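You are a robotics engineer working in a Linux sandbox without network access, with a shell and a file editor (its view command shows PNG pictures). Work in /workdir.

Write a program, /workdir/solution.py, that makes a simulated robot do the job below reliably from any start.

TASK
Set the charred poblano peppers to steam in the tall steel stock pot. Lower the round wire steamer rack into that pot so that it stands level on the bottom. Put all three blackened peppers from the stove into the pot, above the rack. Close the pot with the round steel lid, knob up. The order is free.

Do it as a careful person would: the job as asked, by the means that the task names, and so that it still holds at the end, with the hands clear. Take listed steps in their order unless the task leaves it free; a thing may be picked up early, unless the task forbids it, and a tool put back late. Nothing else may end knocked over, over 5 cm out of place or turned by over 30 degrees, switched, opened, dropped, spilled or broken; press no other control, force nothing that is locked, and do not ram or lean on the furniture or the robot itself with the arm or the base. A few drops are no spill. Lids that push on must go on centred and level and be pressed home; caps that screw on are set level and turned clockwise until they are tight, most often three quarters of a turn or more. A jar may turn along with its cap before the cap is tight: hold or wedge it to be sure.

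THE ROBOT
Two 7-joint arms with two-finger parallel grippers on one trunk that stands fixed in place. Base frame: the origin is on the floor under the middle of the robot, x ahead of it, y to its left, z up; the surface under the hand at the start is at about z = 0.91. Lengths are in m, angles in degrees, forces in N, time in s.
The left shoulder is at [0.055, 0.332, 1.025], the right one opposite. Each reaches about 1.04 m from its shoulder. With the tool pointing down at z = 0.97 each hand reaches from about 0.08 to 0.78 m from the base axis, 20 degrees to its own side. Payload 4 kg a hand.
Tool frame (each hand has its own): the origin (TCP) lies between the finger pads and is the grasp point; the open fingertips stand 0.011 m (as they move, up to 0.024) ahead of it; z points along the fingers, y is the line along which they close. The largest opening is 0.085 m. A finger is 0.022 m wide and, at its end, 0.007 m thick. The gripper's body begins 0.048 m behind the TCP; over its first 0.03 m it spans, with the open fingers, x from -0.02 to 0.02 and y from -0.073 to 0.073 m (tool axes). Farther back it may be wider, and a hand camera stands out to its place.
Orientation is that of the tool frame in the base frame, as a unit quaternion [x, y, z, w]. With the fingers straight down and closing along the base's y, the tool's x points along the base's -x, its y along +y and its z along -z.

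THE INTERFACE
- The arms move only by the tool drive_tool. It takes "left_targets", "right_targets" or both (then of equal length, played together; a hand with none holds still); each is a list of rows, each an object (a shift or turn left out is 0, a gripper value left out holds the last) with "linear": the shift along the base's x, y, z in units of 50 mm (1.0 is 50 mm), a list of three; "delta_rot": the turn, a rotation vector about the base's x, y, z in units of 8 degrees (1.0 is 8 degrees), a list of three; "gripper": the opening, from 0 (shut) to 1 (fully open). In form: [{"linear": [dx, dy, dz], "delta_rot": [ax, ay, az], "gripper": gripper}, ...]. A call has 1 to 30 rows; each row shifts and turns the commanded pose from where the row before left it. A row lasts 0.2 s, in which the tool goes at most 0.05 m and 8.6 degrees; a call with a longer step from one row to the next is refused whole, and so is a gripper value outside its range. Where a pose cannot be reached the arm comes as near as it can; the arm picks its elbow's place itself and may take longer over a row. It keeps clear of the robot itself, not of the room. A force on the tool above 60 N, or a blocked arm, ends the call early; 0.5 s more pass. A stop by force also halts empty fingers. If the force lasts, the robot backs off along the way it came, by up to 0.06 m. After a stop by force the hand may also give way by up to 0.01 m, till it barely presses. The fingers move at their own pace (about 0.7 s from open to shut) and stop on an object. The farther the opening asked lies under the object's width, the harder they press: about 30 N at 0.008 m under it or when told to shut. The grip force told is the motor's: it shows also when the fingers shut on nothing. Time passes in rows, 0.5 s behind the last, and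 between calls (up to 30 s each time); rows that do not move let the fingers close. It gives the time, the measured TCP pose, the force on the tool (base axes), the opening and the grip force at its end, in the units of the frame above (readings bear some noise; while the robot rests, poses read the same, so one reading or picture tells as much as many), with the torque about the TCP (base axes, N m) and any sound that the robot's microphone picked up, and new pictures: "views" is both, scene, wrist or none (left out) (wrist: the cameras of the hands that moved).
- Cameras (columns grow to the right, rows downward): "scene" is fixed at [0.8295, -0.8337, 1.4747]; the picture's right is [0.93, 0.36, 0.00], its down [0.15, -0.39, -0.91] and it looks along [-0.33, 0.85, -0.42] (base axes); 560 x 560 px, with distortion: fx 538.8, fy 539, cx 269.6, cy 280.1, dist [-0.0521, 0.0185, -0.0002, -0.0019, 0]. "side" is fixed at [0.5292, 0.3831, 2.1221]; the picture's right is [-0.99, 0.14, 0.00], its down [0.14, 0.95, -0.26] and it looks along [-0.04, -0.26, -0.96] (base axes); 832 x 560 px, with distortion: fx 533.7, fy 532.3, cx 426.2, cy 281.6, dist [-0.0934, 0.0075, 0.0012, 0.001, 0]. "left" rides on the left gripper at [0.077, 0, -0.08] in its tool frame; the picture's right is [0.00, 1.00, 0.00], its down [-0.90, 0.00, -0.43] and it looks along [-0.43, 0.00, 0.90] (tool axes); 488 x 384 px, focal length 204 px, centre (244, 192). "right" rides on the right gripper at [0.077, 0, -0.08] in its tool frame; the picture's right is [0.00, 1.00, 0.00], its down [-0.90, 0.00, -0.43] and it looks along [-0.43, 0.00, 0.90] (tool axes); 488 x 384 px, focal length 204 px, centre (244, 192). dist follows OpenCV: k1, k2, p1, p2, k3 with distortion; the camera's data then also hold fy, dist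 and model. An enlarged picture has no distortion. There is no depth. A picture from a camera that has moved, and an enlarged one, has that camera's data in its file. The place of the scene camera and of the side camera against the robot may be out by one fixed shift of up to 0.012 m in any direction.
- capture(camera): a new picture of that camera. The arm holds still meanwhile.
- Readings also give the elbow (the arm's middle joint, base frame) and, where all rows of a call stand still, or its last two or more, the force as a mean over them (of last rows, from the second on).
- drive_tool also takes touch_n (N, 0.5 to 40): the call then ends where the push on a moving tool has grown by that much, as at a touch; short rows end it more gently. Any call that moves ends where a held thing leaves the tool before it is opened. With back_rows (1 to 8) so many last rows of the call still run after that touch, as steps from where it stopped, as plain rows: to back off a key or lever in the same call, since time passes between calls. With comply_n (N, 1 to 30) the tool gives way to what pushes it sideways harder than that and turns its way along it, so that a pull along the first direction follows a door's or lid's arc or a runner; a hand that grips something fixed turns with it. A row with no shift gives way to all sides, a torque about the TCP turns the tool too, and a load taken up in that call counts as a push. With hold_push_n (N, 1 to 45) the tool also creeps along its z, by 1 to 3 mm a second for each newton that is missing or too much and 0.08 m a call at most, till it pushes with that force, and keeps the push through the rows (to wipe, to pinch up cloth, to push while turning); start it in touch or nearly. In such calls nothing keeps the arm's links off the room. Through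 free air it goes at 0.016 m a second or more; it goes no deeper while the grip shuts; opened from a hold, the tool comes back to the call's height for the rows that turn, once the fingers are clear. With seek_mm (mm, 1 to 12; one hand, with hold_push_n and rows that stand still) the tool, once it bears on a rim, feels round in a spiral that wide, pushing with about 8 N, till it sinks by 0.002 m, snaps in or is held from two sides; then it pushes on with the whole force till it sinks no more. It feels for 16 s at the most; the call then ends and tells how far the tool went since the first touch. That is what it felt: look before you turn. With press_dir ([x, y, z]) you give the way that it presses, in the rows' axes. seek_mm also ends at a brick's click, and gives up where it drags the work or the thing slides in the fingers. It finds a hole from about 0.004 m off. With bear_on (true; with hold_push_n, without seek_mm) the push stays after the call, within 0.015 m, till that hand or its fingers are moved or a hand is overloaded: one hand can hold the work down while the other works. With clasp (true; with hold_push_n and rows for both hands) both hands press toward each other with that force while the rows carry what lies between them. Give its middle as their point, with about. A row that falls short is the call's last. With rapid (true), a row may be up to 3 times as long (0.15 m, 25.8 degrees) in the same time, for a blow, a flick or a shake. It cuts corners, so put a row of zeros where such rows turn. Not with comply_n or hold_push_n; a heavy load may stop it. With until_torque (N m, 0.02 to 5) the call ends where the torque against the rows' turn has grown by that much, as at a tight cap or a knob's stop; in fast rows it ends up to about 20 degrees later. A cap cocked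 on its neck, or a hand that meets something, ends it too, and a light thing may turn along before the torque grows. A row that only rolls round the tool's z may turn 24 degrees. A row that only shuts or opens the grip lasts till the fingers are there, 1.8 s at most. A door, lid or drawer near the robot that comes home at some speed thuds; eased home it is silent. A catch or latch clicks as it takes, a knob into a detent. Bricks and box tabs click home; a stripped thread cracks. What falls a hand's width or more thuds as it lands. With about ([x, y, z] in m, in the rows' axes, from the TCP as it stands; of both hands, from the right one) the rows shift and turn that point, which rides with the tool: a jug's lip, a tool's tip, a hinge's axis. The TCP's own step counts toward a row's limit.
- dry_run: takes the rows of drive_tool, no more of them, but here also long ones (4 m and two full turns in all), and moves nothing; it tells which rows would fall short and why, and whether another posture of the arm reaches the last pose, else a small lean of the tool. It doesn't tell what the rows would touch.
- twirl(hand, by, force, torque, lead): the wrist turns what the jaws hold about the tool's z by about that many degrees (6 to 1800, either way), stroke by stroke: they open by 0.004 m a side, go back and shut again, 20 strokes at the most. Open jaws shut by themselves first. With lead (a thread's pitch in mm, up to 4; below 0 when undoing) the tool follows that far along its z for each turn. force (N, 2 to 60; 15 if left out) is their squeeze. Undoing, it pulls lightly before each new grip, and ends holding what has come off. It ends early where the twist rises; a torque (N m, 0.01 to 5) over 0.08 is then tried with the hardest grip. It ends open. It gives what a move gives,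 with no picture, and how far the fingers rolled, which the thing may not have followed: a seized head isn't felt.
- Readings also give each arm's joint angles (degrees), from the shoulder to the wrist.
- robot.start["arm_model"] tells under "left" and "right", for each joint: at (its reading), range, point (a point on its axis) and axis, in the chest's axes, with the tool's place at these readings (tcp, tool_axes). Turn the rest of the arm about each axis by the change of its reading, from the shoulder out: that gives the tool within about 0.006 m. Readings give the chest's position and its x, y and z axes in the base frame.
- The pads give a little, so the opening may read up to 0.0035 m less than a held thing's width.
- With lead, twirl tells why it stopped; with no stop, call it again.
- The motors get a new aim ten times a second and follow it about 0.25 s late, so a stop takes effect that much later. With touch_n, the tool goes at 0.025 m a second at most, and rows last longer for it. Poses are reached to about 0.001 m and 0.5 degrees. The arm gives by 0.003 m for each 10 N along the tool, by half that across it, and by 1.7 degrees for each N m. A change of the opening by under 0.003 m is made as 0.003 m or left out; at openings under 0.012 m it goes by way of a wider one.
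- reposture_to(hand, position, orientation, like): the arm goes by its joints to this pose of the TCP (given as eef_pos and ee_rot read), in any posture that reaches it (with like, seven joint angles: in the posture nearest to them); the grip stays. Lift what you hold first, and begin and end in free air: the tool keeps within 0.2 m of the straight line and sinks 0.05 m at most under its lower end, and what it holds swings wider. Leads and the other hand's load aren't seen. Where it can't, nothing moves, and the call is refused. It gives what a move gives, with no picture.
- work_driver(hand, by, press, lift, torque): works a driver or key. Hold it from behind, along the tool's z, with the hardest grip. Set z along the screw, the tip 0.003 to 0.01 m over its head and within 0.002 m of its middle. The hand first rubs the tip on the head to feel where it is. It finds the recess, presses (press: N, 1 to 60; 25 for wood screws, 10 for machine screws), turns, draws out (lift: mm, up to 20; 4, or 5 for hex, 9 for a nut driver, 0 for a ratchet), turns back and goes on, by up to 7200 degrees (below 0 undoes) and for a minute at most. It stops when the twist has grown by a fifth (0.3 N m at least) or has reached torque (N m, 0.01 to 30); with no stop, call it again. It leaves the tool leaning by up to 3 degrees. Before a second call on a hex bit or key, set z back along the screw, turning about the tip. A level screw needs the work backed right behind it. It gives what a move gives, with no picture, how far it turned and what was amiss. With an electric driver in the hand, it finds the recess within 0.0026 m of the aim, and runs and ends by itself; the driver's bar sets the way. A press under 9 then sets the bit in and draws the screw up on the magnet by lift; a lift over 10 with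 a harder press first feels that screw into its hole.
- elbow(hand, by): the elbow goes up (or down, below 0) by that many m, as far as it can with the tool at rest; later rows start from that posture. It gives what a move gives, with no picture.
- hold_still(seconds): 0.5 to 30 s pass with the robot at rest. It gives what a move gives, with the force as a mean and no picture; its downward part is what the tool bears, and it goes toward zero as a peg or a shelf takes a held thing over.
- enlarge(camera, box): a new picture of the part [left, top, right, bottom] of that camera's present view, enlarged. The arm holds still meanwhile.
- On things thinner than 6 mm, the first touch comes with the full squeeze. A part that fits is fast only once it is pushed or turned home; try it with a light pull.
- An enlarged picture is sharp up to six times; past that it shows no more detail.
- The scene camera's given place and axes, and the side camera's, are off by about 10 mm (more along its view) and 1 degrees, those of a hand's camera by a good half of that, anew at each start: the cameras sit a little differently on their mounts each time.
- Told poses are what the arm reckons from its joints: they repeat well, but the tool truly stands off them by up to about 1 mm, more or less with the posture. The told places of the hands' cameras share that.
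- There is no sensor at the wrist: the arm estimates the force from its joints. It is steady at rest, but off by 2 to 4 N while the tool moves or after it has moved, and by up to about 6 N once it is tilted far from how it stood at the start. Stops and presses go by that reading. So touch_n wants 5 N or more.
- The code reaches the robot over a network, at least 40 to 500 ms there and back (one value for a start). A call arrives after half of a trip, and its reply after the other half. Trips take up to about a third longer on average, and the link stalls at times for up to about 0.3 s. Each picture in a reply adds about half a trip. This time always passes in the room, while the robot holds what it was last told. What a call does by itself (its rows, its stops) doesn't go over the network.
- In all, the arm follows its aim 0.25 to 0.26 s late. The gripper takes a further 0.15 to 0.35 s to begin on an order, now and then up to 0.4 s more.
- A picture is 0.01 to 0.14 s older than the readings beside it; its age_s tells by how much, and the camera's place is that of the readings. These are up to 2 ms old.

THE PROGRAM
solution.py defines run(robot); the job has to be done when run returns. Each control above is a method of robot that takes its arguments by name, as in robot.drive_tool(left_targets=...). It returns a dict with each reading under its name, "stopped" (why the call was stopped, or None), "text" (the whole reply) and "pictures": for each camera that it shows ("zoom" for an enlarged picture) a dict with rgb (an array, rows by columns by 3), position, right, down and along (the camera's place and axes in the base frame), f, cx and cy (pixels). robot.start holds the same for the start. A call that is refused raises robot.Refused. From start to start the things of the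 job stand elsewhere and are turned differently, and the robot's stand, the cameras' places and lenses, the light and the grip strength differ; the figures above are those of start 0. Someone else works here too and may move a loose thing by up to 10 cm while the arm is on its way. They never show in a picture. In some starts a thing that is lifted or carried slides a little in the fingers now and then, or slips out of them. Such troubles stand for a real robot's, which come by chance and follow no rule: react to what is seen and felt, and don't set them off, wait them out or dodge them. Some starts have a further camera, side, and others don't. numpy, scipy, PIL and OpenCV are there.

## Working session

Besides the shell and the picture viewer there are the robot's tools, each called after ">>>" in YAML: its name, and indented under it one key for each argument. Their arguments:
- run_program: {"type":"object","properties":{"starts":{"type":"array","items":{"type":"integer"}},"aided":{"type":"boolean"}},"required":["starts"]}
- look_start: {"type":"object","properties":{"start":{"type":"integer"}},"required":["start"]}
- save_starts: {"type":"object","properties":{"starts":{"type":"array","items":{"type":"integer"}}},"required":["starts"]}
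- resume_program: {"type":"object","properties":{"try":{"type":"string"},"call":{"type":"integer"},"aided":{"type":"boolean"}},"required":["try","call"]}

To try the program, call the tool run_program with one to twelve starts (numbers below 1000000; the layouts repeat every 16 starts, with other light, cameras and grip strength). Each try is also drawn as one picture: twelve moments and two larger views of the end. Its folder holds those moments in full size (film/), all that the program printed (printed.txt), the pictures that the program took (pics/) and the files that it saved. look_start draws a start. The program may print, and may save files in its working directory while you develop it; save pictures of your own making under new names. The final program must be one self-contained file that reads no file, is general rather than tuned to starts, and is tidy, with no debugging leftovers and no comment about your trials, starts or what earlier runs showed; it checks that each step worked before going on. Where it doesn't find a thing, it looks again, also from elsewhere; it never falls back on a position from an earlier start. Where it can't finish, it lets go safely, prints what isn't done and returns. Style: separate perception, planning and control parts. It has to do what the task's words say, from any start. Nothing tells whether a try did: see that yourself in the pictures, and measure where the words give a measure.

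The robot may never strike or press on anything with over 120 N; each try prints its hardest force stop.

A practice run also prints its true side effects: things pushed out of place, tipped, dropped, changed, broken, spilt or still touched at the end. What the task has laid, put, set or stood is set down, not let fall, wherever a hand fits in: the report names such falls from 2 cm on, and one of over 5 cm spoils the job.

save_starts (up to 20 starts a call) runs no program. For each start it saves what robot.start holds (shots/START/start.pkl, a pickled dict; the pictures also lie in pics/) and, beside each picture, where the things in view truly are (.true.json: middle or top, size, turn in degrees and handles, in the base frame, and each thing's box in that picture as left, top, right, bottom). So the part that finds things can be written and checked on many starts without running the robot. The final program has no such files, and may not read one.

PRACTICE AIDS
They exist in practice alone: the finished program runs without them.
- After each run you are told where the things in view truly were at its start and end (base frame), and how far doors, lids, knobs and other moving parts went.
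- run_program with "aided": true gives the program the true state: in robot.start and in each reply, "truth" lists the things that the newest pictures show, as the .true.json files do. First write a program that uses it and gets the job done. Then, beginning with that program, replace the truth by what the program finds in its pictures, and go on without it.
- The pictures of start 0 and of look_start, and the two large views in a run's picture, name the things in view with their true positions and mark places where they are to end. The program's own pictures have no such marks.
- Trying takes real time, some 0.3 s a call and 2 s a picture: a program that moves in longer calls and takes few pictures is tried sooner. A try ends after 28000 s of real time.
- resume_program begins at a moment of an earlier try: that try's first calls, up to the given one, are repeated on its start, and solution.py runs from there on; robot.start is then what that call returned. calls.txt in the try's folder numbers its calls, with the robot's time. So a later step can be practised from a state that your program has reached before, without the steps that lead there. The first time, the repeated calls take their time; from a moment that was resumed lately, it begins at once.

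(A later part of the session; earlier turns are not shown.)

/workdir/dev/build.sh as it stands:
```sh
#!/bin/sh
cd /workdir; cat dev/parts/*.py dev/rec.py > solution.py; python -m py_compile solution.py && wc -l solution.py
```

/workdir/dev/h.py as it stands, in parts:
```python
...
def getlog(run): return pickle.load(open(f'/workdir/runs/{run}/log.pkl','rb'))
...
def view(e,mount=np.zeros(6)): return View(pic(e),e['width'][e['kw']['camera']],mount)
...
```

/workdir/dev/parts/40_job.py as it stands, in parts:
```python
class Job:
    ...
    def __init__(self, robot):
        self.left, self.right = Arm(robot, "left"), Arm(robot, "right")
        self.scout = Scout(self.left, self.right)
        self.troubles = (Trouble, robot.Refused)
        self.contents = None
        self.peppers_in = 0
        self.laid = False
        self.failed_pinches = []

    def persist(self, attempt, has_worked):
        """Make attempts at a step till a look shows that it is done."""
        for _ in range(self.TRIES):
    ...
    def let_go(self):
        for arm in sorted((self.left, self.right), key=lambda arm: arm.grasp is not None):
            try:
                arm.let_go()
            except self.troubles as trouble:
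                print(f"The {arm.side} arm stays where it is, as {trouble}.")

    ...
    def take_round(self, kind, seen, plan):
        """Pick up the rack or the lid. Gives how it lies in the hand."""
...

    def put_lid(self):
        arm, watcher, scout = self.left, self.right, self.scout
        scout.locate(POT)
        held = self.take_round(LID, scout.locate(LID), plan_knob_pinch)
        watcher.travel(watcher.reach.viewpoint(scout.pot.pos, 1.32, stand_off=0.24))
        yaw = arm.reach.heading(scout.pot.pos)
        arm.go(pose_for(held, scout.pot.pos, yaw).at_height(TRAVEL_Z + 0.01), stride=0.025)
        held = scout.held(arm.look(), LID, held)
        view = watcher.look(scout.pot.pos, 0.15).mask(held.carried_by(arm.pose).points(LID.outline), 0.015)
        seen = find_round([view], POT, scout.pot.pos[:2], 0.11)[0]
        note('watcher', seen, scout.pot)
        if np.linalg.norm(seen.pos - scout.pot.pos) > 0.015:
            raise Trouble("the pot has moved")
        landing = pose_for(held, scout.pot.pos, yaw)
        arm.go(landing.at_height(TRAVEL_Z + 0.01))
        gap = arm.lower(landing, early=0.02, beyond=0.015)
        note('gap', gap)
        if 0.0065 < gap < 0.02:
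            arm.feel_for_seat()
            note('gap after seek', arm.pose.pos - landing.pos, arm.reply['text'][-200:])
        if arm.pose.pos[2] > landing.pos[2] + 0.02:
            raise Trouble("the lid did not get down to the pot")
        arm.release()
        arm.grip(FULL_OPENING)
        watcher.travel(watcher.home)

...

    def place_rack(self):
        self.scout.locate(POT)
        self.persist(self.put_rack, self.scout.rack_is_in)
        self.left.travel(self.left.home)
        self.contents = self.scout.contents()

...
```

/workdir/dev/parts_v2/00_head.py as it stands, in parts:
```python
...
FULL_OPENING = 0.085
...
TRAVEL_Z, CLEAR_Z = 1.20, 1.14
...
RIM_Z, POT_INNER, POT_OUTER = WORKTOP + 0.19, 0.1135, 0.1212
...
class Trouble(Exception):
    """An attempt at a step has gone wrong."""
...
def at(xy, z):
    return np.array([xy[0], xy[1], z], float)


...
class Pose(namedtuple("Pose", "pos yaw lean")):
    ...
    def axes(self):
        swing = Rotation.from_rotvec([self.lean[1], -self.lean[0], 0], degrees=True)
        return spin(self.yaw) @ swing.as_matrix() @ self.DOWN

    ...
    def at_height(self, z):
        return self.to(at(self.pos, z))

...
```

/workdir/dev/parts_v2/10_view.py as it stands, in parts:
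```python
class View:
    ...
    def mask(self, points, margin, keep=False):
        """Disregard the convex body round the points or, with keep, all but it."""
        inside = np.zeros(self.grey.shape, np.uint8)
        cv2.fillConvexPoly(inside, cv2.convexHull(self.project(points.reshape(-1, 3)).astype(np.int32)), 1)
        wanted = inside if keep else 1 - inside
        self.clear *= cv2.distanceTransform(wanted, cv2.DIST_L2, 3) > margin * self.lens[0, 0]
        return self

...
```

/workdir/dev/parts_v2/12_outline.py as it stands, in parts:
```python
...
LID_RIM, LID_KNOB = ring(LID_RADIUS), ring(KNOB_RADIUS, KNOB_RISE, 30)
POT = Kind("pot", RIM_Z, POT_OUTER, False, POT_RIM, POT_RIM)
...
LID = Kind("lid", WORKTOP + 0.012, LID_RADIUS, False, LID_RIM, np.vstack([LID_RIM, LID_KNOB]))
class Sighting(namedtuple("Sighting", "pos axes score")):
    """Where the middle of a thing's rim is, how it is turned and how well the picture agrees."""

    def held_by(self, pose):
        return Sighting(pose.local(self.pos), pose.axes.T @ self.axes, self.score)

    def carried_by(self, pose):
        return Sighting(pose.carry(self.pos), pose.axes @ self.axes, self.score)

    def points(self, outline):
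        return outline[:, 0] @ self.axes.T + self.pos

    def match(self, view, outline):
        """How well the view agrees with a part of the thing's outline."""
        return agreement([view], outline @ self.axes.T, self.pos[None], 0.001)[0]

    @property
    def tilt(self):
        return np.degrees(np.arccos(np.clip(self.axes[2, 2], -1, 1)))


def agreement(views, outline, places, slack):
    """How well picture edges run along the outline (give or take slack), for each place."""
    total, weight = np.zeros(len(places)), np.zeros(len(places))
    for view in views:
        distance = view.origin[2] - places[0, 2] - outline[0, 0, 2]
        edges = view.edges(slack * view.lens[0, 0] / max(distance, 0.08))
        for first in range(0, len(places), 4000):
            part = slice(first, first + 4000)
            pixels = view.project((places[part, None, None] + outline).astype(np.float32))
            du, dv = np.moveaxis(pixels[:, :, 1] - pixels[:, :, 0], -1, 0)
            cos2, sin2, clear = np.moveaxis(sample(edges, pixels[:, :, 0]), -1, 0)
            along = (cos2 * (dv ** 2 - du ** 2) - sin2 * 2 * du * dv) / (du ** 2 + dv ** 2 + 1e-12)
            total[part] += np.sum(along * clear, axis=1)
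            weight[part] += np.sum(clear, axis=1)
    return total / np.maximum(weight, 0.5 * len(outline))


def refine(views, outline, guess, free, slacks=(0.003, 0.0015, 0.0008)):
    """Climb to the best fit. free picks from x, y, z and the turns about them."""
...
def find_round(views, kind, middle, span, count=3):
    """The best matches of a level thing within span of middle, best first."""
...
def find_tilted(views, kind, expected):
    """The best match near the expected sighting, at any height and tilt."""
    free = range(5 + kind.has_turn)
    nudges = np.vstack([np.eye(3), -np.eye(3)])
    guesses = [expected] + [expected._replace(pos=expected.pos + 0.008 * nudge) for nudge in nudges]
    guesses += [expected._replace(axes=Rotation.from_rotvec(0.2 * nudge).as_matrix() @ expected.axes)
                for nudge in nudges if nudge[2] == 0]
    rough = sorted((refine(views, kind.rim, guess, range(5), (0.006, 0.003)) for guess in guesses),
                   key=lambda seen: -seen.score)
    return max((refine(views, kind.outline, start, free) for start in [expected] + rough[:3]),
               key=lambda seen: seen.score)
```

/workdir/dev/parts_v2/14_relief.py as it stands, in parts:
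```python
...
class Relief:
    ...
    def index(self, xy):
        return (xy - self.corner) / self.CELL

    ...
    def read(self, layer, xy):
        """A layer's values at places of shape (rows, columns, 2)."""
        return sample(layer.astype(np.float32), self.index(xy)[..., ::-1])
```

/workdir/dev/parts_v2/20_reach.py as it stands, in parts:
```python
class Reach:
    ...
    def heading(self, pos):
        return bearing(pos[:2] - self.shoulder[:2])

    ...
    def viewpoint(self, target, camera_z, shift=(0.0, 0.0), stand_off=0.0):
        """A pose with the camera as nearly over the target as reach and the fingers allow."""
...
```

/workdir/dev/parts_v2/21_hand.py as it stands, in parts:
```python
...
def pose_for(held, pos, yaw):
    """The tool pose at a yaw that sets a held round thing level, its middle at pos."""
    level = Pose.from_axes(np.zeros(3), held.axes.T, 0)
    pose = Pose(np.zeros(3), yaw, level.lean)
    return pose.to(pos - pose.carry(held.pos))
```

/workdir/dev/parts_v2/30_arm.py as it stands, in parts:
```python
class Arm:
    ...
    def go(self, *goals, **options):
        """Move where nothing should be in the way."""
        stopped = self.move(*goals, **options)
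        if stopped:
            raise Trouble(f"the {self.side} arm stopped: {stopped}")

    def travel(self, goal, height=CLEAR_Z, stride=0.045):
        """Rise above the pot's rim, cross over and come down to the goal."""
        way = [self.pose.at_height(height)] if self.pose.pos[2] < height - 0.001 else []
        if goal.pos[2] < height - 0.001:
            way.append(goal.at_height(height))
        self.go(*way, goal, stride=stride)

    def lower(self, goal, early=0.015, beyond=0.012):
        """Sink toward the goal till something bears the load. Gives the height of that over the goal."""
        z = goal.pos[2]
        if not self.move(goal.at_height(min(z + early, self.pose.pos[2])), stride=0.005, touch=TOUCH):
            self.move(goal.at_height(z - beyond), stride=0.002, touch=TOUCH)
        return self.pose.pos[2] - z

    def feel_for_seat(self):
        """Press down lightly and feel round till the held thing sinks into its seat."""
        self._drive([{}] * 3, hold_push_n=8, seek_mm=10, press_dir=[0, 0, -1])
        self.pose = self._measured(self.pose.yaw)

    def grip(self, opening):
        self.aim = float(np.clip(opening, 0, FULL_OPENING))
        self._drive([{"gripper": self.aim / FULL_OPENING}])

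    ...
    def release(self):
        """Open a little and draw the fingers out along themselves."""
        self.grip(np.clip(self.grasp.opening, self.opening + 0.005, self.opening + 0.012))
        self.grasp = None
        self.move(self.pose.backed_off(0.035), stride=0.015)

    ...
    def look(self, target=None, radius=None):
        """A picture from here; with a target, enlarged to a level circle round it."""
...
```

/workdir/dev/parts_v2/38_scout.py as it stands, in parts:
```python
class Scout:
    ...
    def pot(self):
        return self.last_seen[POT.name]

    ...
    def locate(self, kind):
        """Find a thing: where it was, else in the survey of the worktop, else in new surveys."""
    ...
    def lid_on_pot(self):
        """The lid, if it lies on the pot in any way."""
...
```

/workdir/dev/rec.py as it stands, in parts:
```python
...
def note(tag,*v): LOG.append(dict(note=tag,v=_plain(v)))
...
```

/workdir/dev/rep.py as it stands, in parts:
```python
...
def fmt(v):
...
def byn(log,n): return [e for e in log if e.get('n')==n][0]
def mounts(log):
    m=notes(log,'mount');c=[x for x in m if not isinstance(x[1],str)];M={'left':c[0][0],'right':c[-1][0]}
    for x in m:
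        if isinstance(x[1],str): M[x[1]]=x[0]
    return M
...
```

```bash
cd /workdir/dev; ./build.sh; ls ../runs | tail -3; python rep.py 015_start24 015_start28 | grep -vE "inspect|grasp cost|hover|width|watcher|in hand" | cut -c1-170
```

```text
1289 solution.py
014_start28
015_start24
015_start28
== 015_start24
   40 TRIAL 0.0050 30 1
   52   truth lid [0.543 0.344 1.179] yaw -154.0 tilt 0
   54   truth lid [ 0.556 -0.027  1.179] yaw 169.0 tilt 0
   57   truth lid [ 0.557 -0.03   1.179] yaw 169.0 tilt 1
   58   truth lid [ 0.556 -0.03   1.144] yaw 169.0 tilt 0
   59 STOP ['lower', 'put_lid'] stopped in row 10 (left hand): the force on the tool changed by as muc [ 0.5556 -0.0292  1.1623] [ 2.   0.  -2.3]
   59   truth lid [ 0.556 -0.03   1.131] yaw 169.0 tilt 2
   59 gap 0.0081
   60   truth pot [ 0.551 -0.026  1.009] yaw 178.0 tilt 1
   60   truth lid [ 0.554 -0.025  1.128] yaw 168.0 tilt 1
   60 gap after seek [-0.0026  0.0046  0.0042] : [190.0, -180.0]
the left tool went since the first touch: [-0.0014, 0.0048, -0.0037]
chest position: [-0.0004, -0.0001, 1.0249]
chest axes: [[1.0, 0.0, 0.0004], [0.0, 1.0, 0.0], [-0.0004, 0.0, 1.0]]
   61   truth lid [ 0.551 -0.025  1.127] yaw 168.0 tilt 0
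   66 lid on pot S([ 0.5504 -0.0235  1.1054] tilt 0.8 yaw 0 sc 0.52) 0.5777 S([ 0.5514 -0.0301  1.102 ] tilt 0.0 yaw 0 sc 0.74)
   66 CLOSED True
   68 lid on pot S([ 0.5505 -0.0236  1.1054] tilt 0.8 yaw -0 sc 0.51) 0.5491 S([ 0.5514 -0.0301  1.102 ] tilt 0.0 yaw 0 sc 0.74)
   75   truth lid [ 0.552 -0.024  1.179] yaw 168.0 tilt 0
   76   truth lid [ 0.552 -0.024  1.171] yaw 168.0 tilt 0
   77   truth lid [0.545 0.346 1.17 ] yaw -155.0 tilt 1
   78   truth lid [0.544 0.346 1.023] yaw -155.0 tilt 1
   79   truth lid [0.544 0.346 0.959] yaw -155.0 tilt 1
   80 STOP ['lower', 'let_go'] stopped in row 12 (left hand): the force on the tool changed by as muc [0.5442 0.3458 0.9722] [ 2.4 -0.8 -0.3]
   80   truth lid [0.545 0.345 0.942] yaw -155.0 tilt 0
   85 TRIAL 0.0080 150 1
   97   truth lid [0.546 0.344 1.179] yaw -155.0 tilt 0
   99   truth lid [ 0.543 -0.022  1.179] yaw 168.0 tilt 0
   103   truth lid [ 0.545 -0.023  1.142] yaw 168.0 tilt 1
   104 STOP ['lower', 'put_lid'] stopped in row 10 (left hand): the force on the tool changed by as muc [ 0.5448 -0.0224  1.1627] [ 2.   0.4 -1.1]
   104   truth lid [ 0.544 -0.022  1.131] yaw 168.0 tilt 2
   104 gap 0.0091
   105   truth pot [ 0.544 -0.036  1.009] yaw 177.0 tilt 1
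   105   truth lid [ 0.538 -0.027  1.131] yaw 170.0 tilt 2
   105 gap after seek [-0.0067 -0.0056  0.0075] : [200.0, -170.0]
the left tool went since the first touch: [-0.0063, -0.0056, -0.0014]
chest position: [0.0001, -0.0001, 1.0249]
chest axes: [[1.0, 0.0, -0.0002], [0.0, 1.0, 0.0], [0.0002, 0.0, 1.0]]
   111 lid on pot S([ 0.5399 -0.0252  1.1093] tilt 2.7 yaw 0 sc 0.67) 0.4694 S([ 0.5505 -0.0255  1.102 ] tilt 0.0 yaw 0 sc 0.74)
   118   truth lid [ 0.541 -0.028  1.175] yaw 171.0 tilt 3
   119   truth lid [ 0.541 -0.028  1.166] yaw 171.0 tilt 3
   120   truth lid [0.548 0.344 1.165] yaw -151.0 tilt 0
   121   truth lid [0.547 0.344 1.018] yaw -152.0 tilt 0
   122   truth lid [0.547 0.344 0.954] yaw -152.0 tilt 0
   123 STOP ['lower', 'let_go'] stopped in row 9 (left hand): the force on the tool changed by as much [0.5446 0.3434 0.9726] [ 2.   0.6 -3.7]
   123   truth lid [0.547 0.343 0.942] yaw -152.0 tilt 0
   128 CLOSED False
   128 TRIAL 0.0120 270 1
   136   truth lid [0.572 0.289 0.942] yaw -152.0 tilt 0
   137 TROUBLE the thing to take has moved
   143 TRIAL 0.0050 200 0
   155   truth lid [0.573 0.29  1.179] yaw -152.0 tilt 0
   157   truth lid [ 0.541 -0.038  1.179] yaw 176.0 tilt 0
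   161   truth lid [ 0.54  -0.038  1.143] yaw 176.0 tilt 1
   162 STOP ['lower', 'put_lid'] stopped in row 8 (left hand): the force on the tool changed by as much [ 0.5406 -0.0376  1.1665] [ 2.1 -0.4 -0.4]
   162   truth lid [ 0.541 -0.038  1.134] yaw 176.0 tilt 0
   162 gap 0.0125
   162 gap after seek [-0.0001  0.001   0.0125] ], [0.0, 1.0, 0.0], [0.0001, 0.0, 1.0]]
stopped in row 8 (left hand): the force on the tool changed by as much as was asked; the commanded pose now lies on the row's line, as far along as the tool got
   163   truth lid [ 0.542 -0.037  1.13 ] yaw 176.0 tilt 2
   168 lid on pot S([ 0.5417 -0.0362  1.1083] tilt 1.9 yaw -0 sc 0.57) 0.5490 S([ 0.5455 -0.0353  1.102 ] tilt 0.0 yaw 0 sc 0.72)
   174   truth lid [ 0.544 -0.036  1.127] yaw 177.0 tilt 0
   175   truth lid [ 0.544 -0.037  1.178] yaw 177.0 tilt 0
   176   truth lid [ 0.543 -0.037  1.169] yaw 176.0 tilt 1
   177   truth lid [0.575 0.289 1.169] yaw -151.0 tilt 2
   178   truth lid [0.575 0.289 1.021] yaw -151.0 tilt 2
   179   truth lid [0.574 0.289 0.958] yaw -151.0 tilt 2
   180 STOP ['lower', 'let_go'] stopped in row 11 (left hand): the force on the tool changed by as muc [0.5724 0.2887 0.9737] [ 2.  -0.8  0.6]
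   180   truth lid [0.574 0.289 0.944] yaw -151.0 tilt 1
   185 CLOSED False
   185 TRIAL 0.0090 80 0
   197   truth lid [0.575 0.288 1.179] yaw -152.0 tilt 0
   199   truth lid [ 0.548 -0.027  1.179] yaw 177.0 tilt 0
   203   truth lid [ 0.547 -0.028  1.144] yaw 177.0 tilt 1
   204 STOP ['lower', 'put_lid'] stopped in row 9 (left hand): the force on the tool changed by as much [ 0.5466 -0.0277  1.1636] [ 2.  -2.6 -2.7]
   204   truth lid [ 0.547 -0.027  1.132] yaw 177.0 tilt 1
   204 gap 0.0091
   204 gap after seek [-0.0003 -0.0004  0.0091] 0.0], [0.0, 1.0, 0.0], [0.0, 0.0, 1.0]]
stopped in row 9 (left hand): the force on the tool changed by as much as was asked; the commanded pose now lies on the row's line, as far along as the tool got
   210 lid on pot S([ 0.5469 -0.0269  1.1084] tilt 1.6 yaw -0 sc 0.64) 0.5337 S([ 0.5457 -0.0353  1.102 ] tilt 0.0 yaw 0 sc 0.72)
   216   truth lid [ 0.546 -0.029  1.13 ] yaw 177.0 tilt 2
   217   truth lid [ 0.548 -0.028  1.178] yaw 177.0 tilt 2
   218   truth lid [ 0.548 -0.028  1.168] yaw 177.0 tilt 2
   219   truth lid [0.576 0.289 1.168] yaw -152.0 tilt 0
   220   truth lid [0.576 0.289 1.021] yaw -152.0 tilt 0
   221   truth lid [0.577 0.289 0.957] yaw -152.0 tilt 0
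   222 STOP ['lower', 'let_go'] stopped in row 11 (left hand): the force on the tool changed by as muc [0.5756 0.289  0.9729] [ 2.  -1.1 -0.3]
   222   truth lid [0.576 0.289 0.942] yaw -152.0 tilt 0
   227 CLOSED False
   227 TRIAL 0.0180 320 0
   239   truth lid [0.577 0.289 1.179] yaw -152.0 tilt 0
   241   truth lid [ 0.561 -0.048  1.179] yaw 176.0 tilt 3
   245   truth lid [ 0.56  -0.048  1.144] yaw 176.0 tilt 1
   246 STOP ['lower', 'put_lid'] stopped in row 9 (left hand): the force on the tool changed by as much [ 0.5587 -0.0483  1.1639] [ 0.6 -1.1  0.6]
   246   truth lid [ 0.56  -0.05   1.132] yaw 176.0 tilt 5
   246 gap 0.0094
   246 gap after seek [-0.0005  0.0011  0.0094] 0.0], [0.0, 1.0, 0.0], [0.0, 0.0, 1.0]]
stopped in row 9 (left hand): the force on the tool changed by as much as was asked; the commanded pose now lies on the row's line, as far along as the tool got
   247   truth lid [ 0.559 -0.049  1.131] yaw 176.0 tilt 7
   252 lid on pot S([ 0.5574 -0.0446  1.1116] tilt 1.0 yaw -0 sc 0.41) 0.5410 S([ 0.5457 -0.0353  1.102 ] tilt 0.0 yaw 0 sc 0.72)
   256 TROUBLE the thing to take has moved
   262 TRIAL 0.0030 100 0
   327 TROUBLE the lid was not found
== 015_start28
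   40 TRIAL 0.0050 30 1
   48   truth lid [0.477 0.257 0.942] yaw 0.0 tilt 0
   49 TROUBLE the thing to take has moved
   55 TRIAL 0.0080 150 1
   70   truth lid [0.477 0.258 1.179] yaw 0.0 tilt 0
   72   truth lid [0.721 0.015 1.179] yaw -16.0 tilt 0
   76   truth lid [0.72  0.015 1.142] yaw -16.0 tilt 0
   77 STOP ['lower', 'put_lid'] stopped in row 10 (left hand): the force on the tool changed by as muc [0.7201 0.0164 1.16  ] [2.1 0.  1.3]
   77   truth lid [0.719 0.017 1.129] yaw -16.0 tilt 4
   77 gap 0.0069
   78   truth pot [0.722 0.011 1.008] yaw -14.0 tilt 0
   78   truth lid [0.72  0.009 1.126] yaw -16.0 tilt 0
   78 gap after seek [ 0.0007 -0.0048  0.0029] f: [190.0, -180.0]
the left tool went since the first touch: [-0.0003, -0.0067, -0.004]
chest position: [-0.0001, 0.0002, 1.0247]
chest axes: [[1.0, 0.0, 0.0001], [0.0, 1.0, 0.0], [-0.0001, 0.0, 1.0]]
   84 lid on pot S([0.7206 0.0083 1.106 ] tilt 0.3 yaw -0 sc 0.57) 0.5551 S([0.7271 0.0107 1.102 ] tilt 0.0 yaw 0 sc 0.77)
   84 CLOSED True
   86 lid on pot S([0.7211 0.0082 1.1064] tilt 0.6 yaw -0 sc 0.58) 0.5711 S([0.7271 0.0107 1.102 ] tilt 0.0 yaw 0 sc 0.77)
   93   truth lid [0.721 0.009 1.179] yaw -16.0 tilt 0
   94   truth lid [0.721 0.008 1.171] yaw -16.0 tilt 0
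   95   truth lid [0.477 0.258 1.17 ] yaw -1.0 tilt 1
   96   truth lid [0.476 0.258 1.023] yaw -1.0 tilt 1
   97   truth lid [0.476 0.258 0.96 ] yaw -1.0 tilt 1
   98 STOP ['lower', 'let_go'] stopped in row 12 (left hand): the force on the tool changed by as muc [0.4766 0.2575 0.9718] [-0.5 -0.2  0.1]
   98   truth lid [0.476 0.258 0.942] yaw -1.0 tilt 0
   103 TRIAL 0.0120 270 1
   115   truth lid [0.476 0.259 1.178] yaw -1.0 tilt 0
   117   truth lid [ 0.723 -0.002  1.178] yaw -17.0 tilt 1
   121   truth lid [ 0.721 -0.001  1.142] yaw -16.0 tilt 1
   122 STOP ['lower', 'put_lid'] stopped in row 8 (left hand): the force on the tool changed by as much [ 0.7184 -0.0008  1.165 ] [-1.6 -2.2  1.2]
   122   truth lid [ 0.72  -0.002  1.133] yaw -16.0 tilt 0
   122 gap 0.0112
   123   truth pot [0.725 0.01  1.008] yaw -16.0 tilt 0
   123   truth lid [0.725 0.002 1.129] yaw -17.0 tilt 3
   123 gap after seek [0.0037 0.0055 0.0062] 0.0, -180.0]
the left tool went since the first touch: [0.0049, 0.0049, -0.0047]
chest position: [-0.0003, 0.0003, 1.0247]
chest axes: [[1.0, 0.0, 0.0004], [0.0, 1.0, -0.0001], [-0.0004, 0.0001, 1.0]]
   129 lid on pot S([0.7246 0.0006 1.1093] tilt 2.8 yaw 0 sc 0.58) 0.5603 S([0.7212 0.01   1.102 ] tilt 0.0 yaw 0 sc 0.76)
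   136   truth lid [0.725 0.001 1.179] yaw -17.0 tilt 3
   137   truth lid [0.725 0.001 1.17 ] yaw -17.0 tilt 3
   138   truth lid [0.475 0.259 1.17 ] yaw 0.0 tilt 1
   139   truth lid [0.475 0.259 1.022] yaw 0.0 tilt 1
   140   truth lid [0.475 0.259 0.958] yaw 0.0 tilt 1
   141 STOP ['lower', 'let_go'] stopped in row 12 (left hand): the force on the tool changed by as muc [0.4754 0.2579 0.9727] [-1.4 -0.1 -0.7]
   141   truth lid [0.475 0.258 0.942] yaw 0.0 tilt 0
   146 CLOSED False
   146 TRIAL 0.0050 200 0
   158   truth lid [0.476 0.26  1.179] yaw 0.0 tilt 0
   160   truth lid [0.72  0.008 1.18 ] yaw -16.0 tilt 0
   164   truth lid [0.72  0.008 1.141] yaw -16.0 tilt 1
   165 STOP ['lower', 'put_lid'] stopped in row 9 (left hand): the force on the tool changed by as much [0.7197 0.0095 1.1614] [ 0.8 -0.4 -0.5]
   165   truth lid [0.72  0.009 1.13 ] yaw -16.0 tilt 1
   165 gap 0.0098
   165 gap after seek [0.0012 0.0019 0.0098] ], [0.0, 1.0, 0.0], [0.0001, 0.0, 1.0]]
stopped in row 9 (left hand): the force on the tool changed by as much as was asked; the commanded pose now lies on the row's line, as far along as the tool got
   171 lid on pot S([0.7206 0.008  1.1085] tilt 1.9 yaw 1 sc 0.55) 0.5651 S([0.7241 0.0089 1.102 ] tilt 0.0 yaw 0 sc 0.77)
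   178   truth lid [0.721 0.007 1.179] yaw -15.0 tilt 1
   179   truth lid [0.72  0.008 1.17 ] yaw -15.0 tilt 1
   180   truth lid [0.474 0.259 1.169] yaw 1.0 tilt 1
   181   truth lid [0.475 0.258 1.021] yaw 1.0 tilt 1
   182   truth lid [0.475 0.258 0.958] yaw 1.0 tilt 1
   183 STOP ['lower', 'let_go'] stopped in row 12 (left hand): the force on the tool changed by as muc [0.4745 0.2592 0.9725] [-0.7 -0.2 -0.1]
   183   truth lid [0.474 0.259 0.942] yaw 1.0 tilt 0
   188 CLOSED False
   188 TRIAL 0.0090 80 0
   200   truth lid [0.475 0.259 1.178] yaw 1.0 tilt 0
   202   truth lid [0.726 0.018 1.179] yaw -15.0 tilt 0
   206   truth lid [0.726 0.018 1.141] yaw -15.0 tilt 0
   207 STOP ['lower', 'put_lid'] stopped in row 8 (left hand): the force on the tool changed by as much [0.7256 0.0181 1.1634] [-1.3 -0.4  2.5]
   207   truth lid [0.726 0.019 1.132] yaw -15.0 tilt 1
   207 gap 0.0114
   207 gap after seek [ 0.0001 -0.0004  0.0114] 0.0], [0.0, 1.0, 0.0], [0.0, 0.0, 1.0]]
stopped in row 8 (left hand): the force on the tool changed by as much as was asked; the commanded pose now lies on the row's line, as far along as the tool got
   208   truth lid [0.726 0.018 1.13 ] yaw -15.0 tilt 3
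   213 lid on pot S([0.7257 0.0186 1.1097] tilt 3.3 yaw 0 sc 0.68) 0.5825 S([0.724  0.0091 1.102 ] tilt 0.0 yaw 0 sc 0.77)
   220   truth lid [0.726 0.017 1.178] yaw -15.0 tilt 3
   221   truth lid [0.726 0.017 1.169] yaw -15.0 tilt 3
   222   truth lid [0.474 0.259 1.168] yaw 0.0 tilt 1
   223   truth lid [0.474 0.259 1.021] yaw -1.0 tilt 1
   224   truth lid [0.474 0.259 0.957] yaw -1.0 tilt 1
   225 STOP ['lower', 'let_go'] stopped in row 11 (left hand): the force on the tool changed by as muc [0.476  0.2595 0.973 ] [ 0.2 -1.2  0.7]
   225   truth lid [0.475 0.26  0.942] yaw -1.0 tilt 0
   230 CLOSED False
   230 TRIAL 0.0180 320 0
   242   truth lid [0.475 0.26  1.178] yaw -1.0 tilt 0
   244   truth lid [ 0.739 -0.003  1.18 ] yaw -17.0 tilt 3
   248   truth lid [ 0.738 -0.002  1.141] yaw -17.0 tilt 1
   249 STOP ['lower', 'put_lid'] stopped in row 8 (left hand): the force on the tool changed by as much [ 0.7366 -0.0007  1.1633] [0.  0.2 2.8]
   249   truth lid [ 0.737 -0.001  1.132] yaw -17.0 tilt 2
   249 gap 0.0119
   249 gap after seek [-0.0008  0.001   0.0119] 0.0], [0.0, 1.0, 0.0], [0.0, 0.0, 1.0]]
stopped in row 8 (left hand): the force on the tool changed by as much as was asked; the commanded pose now lies on the row's line, as far along as the tool got
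   250   truth lid [ 0.736 -0.001  1.13 ] yaw -17.0 tilt 6
   255 lid on pot S([ 0.7379 -0.0031  1.1096] tilt 5.8 yaw 0 sc 0.59) 0.5786 S([0.7239 0.0091 1.102 ] tilt 0.0 yaw 0 sc 0.76)
   262   truth lid [ 0.737 -0.002  1.178] yaw -17.0 tilt 8
   263   truth lid [ 0.738 -0.003  1.168] yaw -17.0 tilt 8
   264   truth lid [0.474 0.26  1.168] yaw 0.0 tilt 0
   265   truth lid [0.475 0.26  1.022] yaw 0.0 tilt 0
   266   truth lid [0.474 0.26  0.958] yaw 0.0 tilt 0
   267 STOP ['lower', 'let_go'] stopped in row 12 (left hand): the force on the tool changed by as muc [0.4754 0.2581 0.9735] [-0.4  0.2  2.2]
   267   truth lid [0.474 0.258 0.942] yaw 0.0 tilt 0
   272 CLOSED False
   272 TRIAL 0.0030 100 0
   283   truth lid [0.475 0.261 0.942] yaw 0.0 tilt 0
   284   truth lid [0.475 0.261 1.179] yaw 0.0 tilt 0
   286   truth lid [0.724 0.012 1.179] yaw -16.0 tilt 0
   290   truth lid [0.724 0.012 1.141] yaw -16.0 tilt 1
   291 STOP ['lower', 'put_lid'] stopped in row 11 (left hand): the force on the tool changed by as muc [0.7227 0.0118 1.1578] [-2.4  1.5  1.1]
   291   truth lid [0.723 0.012 1.127] yaw -16.0 tilt 0
   291 gap 0.0055
   297 lid on pot S([0.7236 0.0109 1.1062] tilt 0.9 yaw 0 sc 0.58) 0.5626 S([0.7239 0.0087 1.102 ] tilt 0.0 yaw 0 sc 0.77)
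   297 CLOSED True
   299 lid on pot S([0.7237 0.0107 1.1071] tilt 0.8 yaw -0 sc 0.57) 0.5687 S([0.7239 0.0087 1.102 ] tilt 0.0 yaw 0 sc 0.77)
   306   truth lid [0.723 0.01  1.18 ] yaw -16.0 tilt 0
   307   truth lid [0.723 0.01  1.17 ] yaw -16.0 tilt 0
   308   truth lid [0.474 0.26  1.17 ] yaw 0.0 tilt 1
   309   truth lid [0.474 0.26  1.023] yaw 0.0 tilt 1
   310   truth lid [0.474 0.26  0.959] yaw 0.0 tilt 1
   311 STOP ['lower', 'let_go'] stopped in row 13 (left hand): the force on the tool changed by as muc [0.4736 0.2595 0.9718] [-0.7  0.3 -0.9]
   311   truth lid [0.473 0.26  0.942] yaw 0.0 tilt 0
```

```bash
cd /workdir/dev; python rep.py 015_start24:250:257 | cut -c1-200; cat > t19.py <<'E'
from rep import *
log=getlog('015_start24');M=mounts(log)['left']
def ft2(views, kind, expected):
    free = range(5 + kind.has_turn)
    nudges = np.vstack([np.eye(3), -np.eye(3)])
    guesses = [expected] + [expected._replace(pos=expected.pos + 0.008 * nudge) for nudge in nudges]
    guesses += [expected._replace(axes=Rotation.from_rotvec(0.2 * nudge).as_matrix() @ expected.axes)
                for nudge in nudges if nudge[2] == 0]
    R=[refine(views, kind.outline, g, free,(0.006,0.003,0.0015,0.0008)) for g in guesses]
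    return sorted(R,key=lambda s:-s.score)
for n in (252,256):
    V=view(byn(log,n),M)
    e=find_round([V], LID._replace(z=RIM_Z + 0.003), np.array([0.5457,-0.0353]), 0.1)[0]
    s=find_tilted([V],LID,e);print(n,fmt(s._asdict()))
    for s2 in ft2([V],LID,e)[:4]: print('   ',fmt(s2._asdict()))
    s3=find_tilted([V],LID,s);print('  again',fmt(s3._asdict()))
E
python t19.py
```

```text
== 015_start24
   252 lid on pot S([ 0.5574 -0.0446  1.1116] tilt 1.0 yaw -0 sc 0.41) 0.5410 S([ 0.5457 -0.0353  1.102 ] tilt 0.0 yaw 0 sc 0.72)
   252 grasp cost 0.0000 pose P([ 0.557  -0.0454  1.1606] -37 [14.  0.]) opening 0.0700 width 0.0390
   256 hover S([ 0.5606 -0.0497  1.1099] tilt 7.3 yaw -0 sc 0.63) S([ 0.5574 -0.0446  1.1116] tilt 1.0 yaw -0 sc 0.41)
   256 TROUBLE the thing to take has moved
252 S([ 0.5575 -0.0446  1.1124] tilt 1.0 yaw -0 sc 0.41)
    S([ 0.561  -0.0497  1.1108] tilt 7.6 yaw 1 sc 0.68)
    S([ 0.5611 -0.0497  1.1107] tilt 7.6 yaw 0 sc 0.66)
    S([ 0.5611 -0.0498  1.1107] tilt 7.6 yaw 0 sc 0.66)
    S([ 0.5608 -0.0496  1.1107] tilt 7.7 yaw -0 sc 0.64)
  again S([ 0.5609 -0.0497  1.1108] tilt 7.6 yaw 1 sc 0.67)
256 S([ 0.5606 -0.0499  1.1106] tilt 7.3 yaw 0 sc 0.62)
    S([ 0.5607 -0.0498  1.1105] tilt 7.3 yaw -0 sc 0.63)
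    S([ 0.5607 -0.0499  1.1106] tilt 7.3 yaw 0 sc 0.62)
    S([ 0.5608 -0.0498  1.1105] tilt 7.2 yaw 1 sc 0.62)
    S([ 0.5553 -0.0436  1.0962] tilt 6.5 yaw -0 sc 0.42)
  again S([ 0.5606 -0.05    1.1106] tilt 7.3 yaw 0 sc 0.62)
```

```bash
cd /workdir/dev; python - <<'E'
def sub(p,a,b):
    s=open(p).read(); assert s.count(a)==1,(p,a,s.count(a)); open(p,'w').write(s.replace(a,b))
p='parts/12_outline.py'
sub(p,'''    return max((refine(views, kind.outline, start, free) for start in [expected] + rough[:3]),
               key=lambda seen: seen.score)''','''    fits = [refine(views, kind.outline, start, free) for start in [expected] + rough[:3]]
    fits += [refine(views, kind.outline, guess, free, (0.006, 0.003, 0.0015, 0.0008)) for guess in guesses]
    return max(fits, key=lambda seen: seen.score)''')
sub(p,'''        return np.degrees(np.arccos(np.clip(self.axes[2, 2], -1, 1)))
''','''        return np.degrees(np.arccos(np.clip(self.axes[2, 2], -1, 1)))
''')
p='parts/30_arm.py'
s=open(p).read();a=s.index('    def feel_for_seat');b=s.index('    def grip(self');open(p,'w').write(s[:a]+s[b:])
p='parts/40_job.py'
s=open(p).read();a=s.index('    def put_lid(self)');b=s.index('    def place_rack')
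open(p,'w').write(s[:a]+'''    def take_lid_off(self):
        """Set a lid that lies askew on the pot back where it came from, and aim off for its miss."""
        arm, scout = self.left, self.scout
        held = self.take_round(LID, self.askew_lid, plan_knob_pinch)
        miss = at(self.askew_lid.pos - scout.pot.pos, 0)
        self.lid_aim -= miss * min(1, 0.0025 / np.linalg.norm(miss))
        rest = scout.last_seen[LID.name].pos
        arm.grasp = arm.grasp._replace(pose=pose_for(held, rest, arm.reach.heading(rest)))
        arm.let_go()

    def put_lid(self):
        """Lay the lid on the pot, while the right hand's camera makes sure that the pot has stayed."""
        arm, watcher, scout = self.left, self.right, self.scout
        if self.askew_lid:
            self.take_lid_off()
        scout.locate(POT)
        held = self.take_round(LID, scout.locate(LID), plan_knob_pinch)
        watcher.travel(watcher.reach.viewpoint(scout.pot.pos, 1.32, stand_off=0.24))
        seat, yaw = scout.pot.pos + self.lid_aim, arm.reach.heading(scout.pot.pos)
        arm.go(pose_for(held, seat, yaw).at_height(TRAVEL_Z + 0.01), stride=0.025)
        held = scout.held(arm.look(), LID, held)
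        view = watcher.look(scout.pot.pos, 0.15).mask(held.carried_by(arm.pose).points(LID.outline), 0.015)
        seen = find_round([view], POT, scout.pot.pos[:2], 0.11)[0]
        note('watcher', seen, scout.pot)
        if np.linalg.norm(seen.pos - scout.pot.pos) > 0.015:
            raise Trouble("the pot has moved")
        landing = pose_for(held, seat, yaw)
        arm.go(landing.at_height(TRAVEL_Z + 0.01))
        gap = arm.lower(landing, early=0.02, beyond=0.015)
        note('gap', gap)
        if gap > 0.02:
            raise Trouble("the lid did not get down to the pot")
        arm.release()
        arm.grip(FULL_OPENING)
        watcher.travel(watcher.home)

    def pot_is_closed(self):
        """Whether the lid is seen on the pot with its rim down all round."""
        lid = self.scout.lid_on_pot()
        seated = lid is not None and lid.points(LID.rim)[:, 2].max() < RIM_Z + 0.0083
        self.askew_lid = None if seated else lid
        return seated

'''+s[b:])
sub(p,'''        self.failed_pinches = []
''','''        self.failed_pinches = []
        self.askew_lid = None
        self.lid_aim = np.zeros(3)
''')
p='parts/12_outline.py'
s=open(p).read();a=s.index('\n    @property\n    def tilt');b=s.index('\n\ndef agreement');open(p,'w').write(s[:a]+s[b:])
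E
grep -n "\.tilt" parts/*.py; sed -n '22,45p' parts/12_outline.py
cat > t20.py <<'E'
from rep import *
for run in sorted(glob.glob('../runs/01[45]_start*')):
    run=run.split('/')[-1];log=getlog(run);M=mounts(log)['left'];out=[]
    for i,e in enumerate(log):
        if e.get('note')=='lid on pot':
            V=view(log[i-1],M);pot=e['v'][2]['pos'];t=time.time()
            s=find_tilted([V],LID,find_round([V], LID._replace(z=RIM_Z + 0.003), pot[:2], 0.1)[0])
            tl=[x for x in log[i-1]['reply'].get('truth',[]) if key(x)=='lid']
            out.append('%.1f(k%.2f t%s %.1fs)'%((s.points(LID.rim)[:,2].max()-RIM_Z)*1000,s.match(V,LID_KNOB),tl[0]['tilt'] if tl else '-',time.time()-t))
    print(run,' '.join(out))
E
python t20.py
```

```text
class Sighting(namedtuple("Sighting", "pos axes score")):
    """Where the middle of a thing's rim is, how it is turned and how well the picture agrees."""

    def held_by(self, pose):
        return Sighting(pose.local(self.pos), pose.axes.T @ self.axes, self.score)

    def carried_by(self, pose):
        return Sighting(pose.carry(self.pos), pose.axes @ self.axes, self.score)

    def points(self, outline):
        return outline[:, 0] @ self.axes.T + self.pos

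    def match(self, view, outline):
        """How well the view agrees with a part of the thing's outline."""
        return agreement([view], outline @ self.axes.T, self.pos[None], 0.001)[0]


def agreement(views, outline, places, slack):
    """How well picture edges run along the outline (give or take slack), for each place."""
    total, weight = np.zeros(len(places)), np.zeros(len(places))
    for view in views:
        distance = view.origin[2] - places[0, 2] - outline[0, 0, 2]
014_start17 5.1(k0.57 t0 0.9s)
014_start20 -2.2(k0.12 t0 1.2s) 5.5(k0.52 t0 0.9s)
014_start23 5.4(k0.52 t0 0.8s)
014_start24 5.6(k0.55 t0 0.9s)
014_start25 5.1(k0.61 t0 0.9s)
014_start26 5.2(k0.54 t0 0.9s)
014_start27 5.1(k0.47 t0 0.8s)
014_start28 -15.7(k0.14 t0 1.1s) 6.0(k0.56 t0 0.9s)
015_start24 5.7(k0.58 t0 0.9s) 5.8(k0.55 t0 0.9s) 13.5(k0.47 t3 0.9s) 10.9(k0.55 t2 0.9s) 10.1(k0.53 t2 0.8s) 25.2(k0.54 t7 1.0s)
015_start28 4.7(k0.56 t0 0.9s) 5.4(k0.57 t0 0.9s) 13.0(k0.56 t3 0.9s) 10.6(k0.57 t1 0.8s) 14.7(k0.58 t3 0.9s) 19.7(k0.58 t6 0.9s) 6.0(k0.57 t0 0.9s) 6.7(k0.57 t0 0.9s)
```

```bash
cd /workdir/dev; ./build.sh; cat > brief.py <<'E'
from rep import *
def brief(run):
    log=getlog(run);out=[];n=0;st={};ev=[]
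    for i,e in enumerate(log):
        n=e.get('n',n)
        if 'note' in e:
            t,v=e['note'],e['v']
            if t=='TROUBLE': out.append('[%d %s]'%(n,v[0][:70]))
            elif t=='gap': out.append('g%.0f'%(v[0]*1000))
            elif t=='contents': out.append('b%.0f'%(v[0]['bulk']*1e6))
            elif t=='rack in pot': out.append('r%.2f'%v[1])
            elif t=='dark' and v[0]<0.76: out.append('dark%.2f'%v[0])
            elif t=='inspect' and v[1]['score']<0.45: out.append('insp-%s%.2f'%(v[0],v[1]['score']))
            elif t=='in hand':
                d=np.linalg.norm(v[0]['pos']-v[1]['pos']);a=np.degrees(np.arccos(min(1,v[0]['axes'][:,2]@v[1]['axes'][:,2])))
                if d>0.006 or a>4 or v[0]['score']<0.42: out.append('hand(%.0fmm %.0fdeg %.2f)'%(d*1000,a,v[0]['score']))
            elif t=='watcher': out.append('w%.0f/%.2f'%(np.linalg.norm(v[0]['pos']-v[1]['pos'])*1000,v[0]['score']))
            elif t=='mount' and not isinstance(v[1],str) and v[1]<200: out.append('cal%d'%v[1])
            continue
        r=e['reply']
        if 'heard' in r['text']: out.append('<%d %s>'%(n,[l for l in r['text'].split('\n') if 'heard' in l][0][:40]))
        s=r.get('stopped')
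        if s and 'lower' not in e['stack']: out.append('<%d stop %s %s>'%(n,[x for x in e['stack'] if x not in('_drive','move','go','travel')][0],s.split(':')[-1][:25]))
    F=[e['reply'].get('right_grasp_force',0) for e in log if 'reply' in e]
    print(run[4:],'F%.0f'%max(F),' '.join(out))
for r in sys.argv[1:]:
    for d in sorted(glob.glob('../runs/'+r+'*')): brief(d.split('/')[-1])
E
python brief.py 014
```

```text
1287 solution.py
start17 F31 cal157 g-1 r0.55 b0 g-5 b55 g-11 b136 g6 b595 w3/0.25 g4
start20 F26 cal178 g-1 r0.53 b0 g-5 b58 g-9 b132 g3 b501 [304 the thing to take has moved] insp-lid0.17 w1/0.28 g5
start23 F31 g-3 r0.54 b0 g-3 b54 g-4 b149 g3 b582 w11/0.26 g6
start24 F27 cal116 g0 r0.60 b0 g-4 b58 g-1 b136 g7 b560 w2/0.27 g6
start25 F29 cal163 hand(5mm 6deg 0.69) g-1 r0.48 b0 g-4 b56 g-2 b140 g7 b535 w5/0.26 g5
start26 F24 g-1 r0.50 b0 g-5 b58 <183 stop grip  the held thing left the > g-3 b136 g-8 b519 hand(12mm 2deg 0.63) w9/0.23 g5
start27 F26 cal120 g1 r0.62 b1 g-3 b55 g-10 b128 g8 b487 w2/0.31 g7 <305 stop feel_for_seat  it sank and bears again,>
start28 F27 cal169 g-2 r0.51 b0 g-1 b73 g-3 b113 g12 b712 [290 the thing to take has moved] insp-lid0.13 w7/0.33 g4
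```

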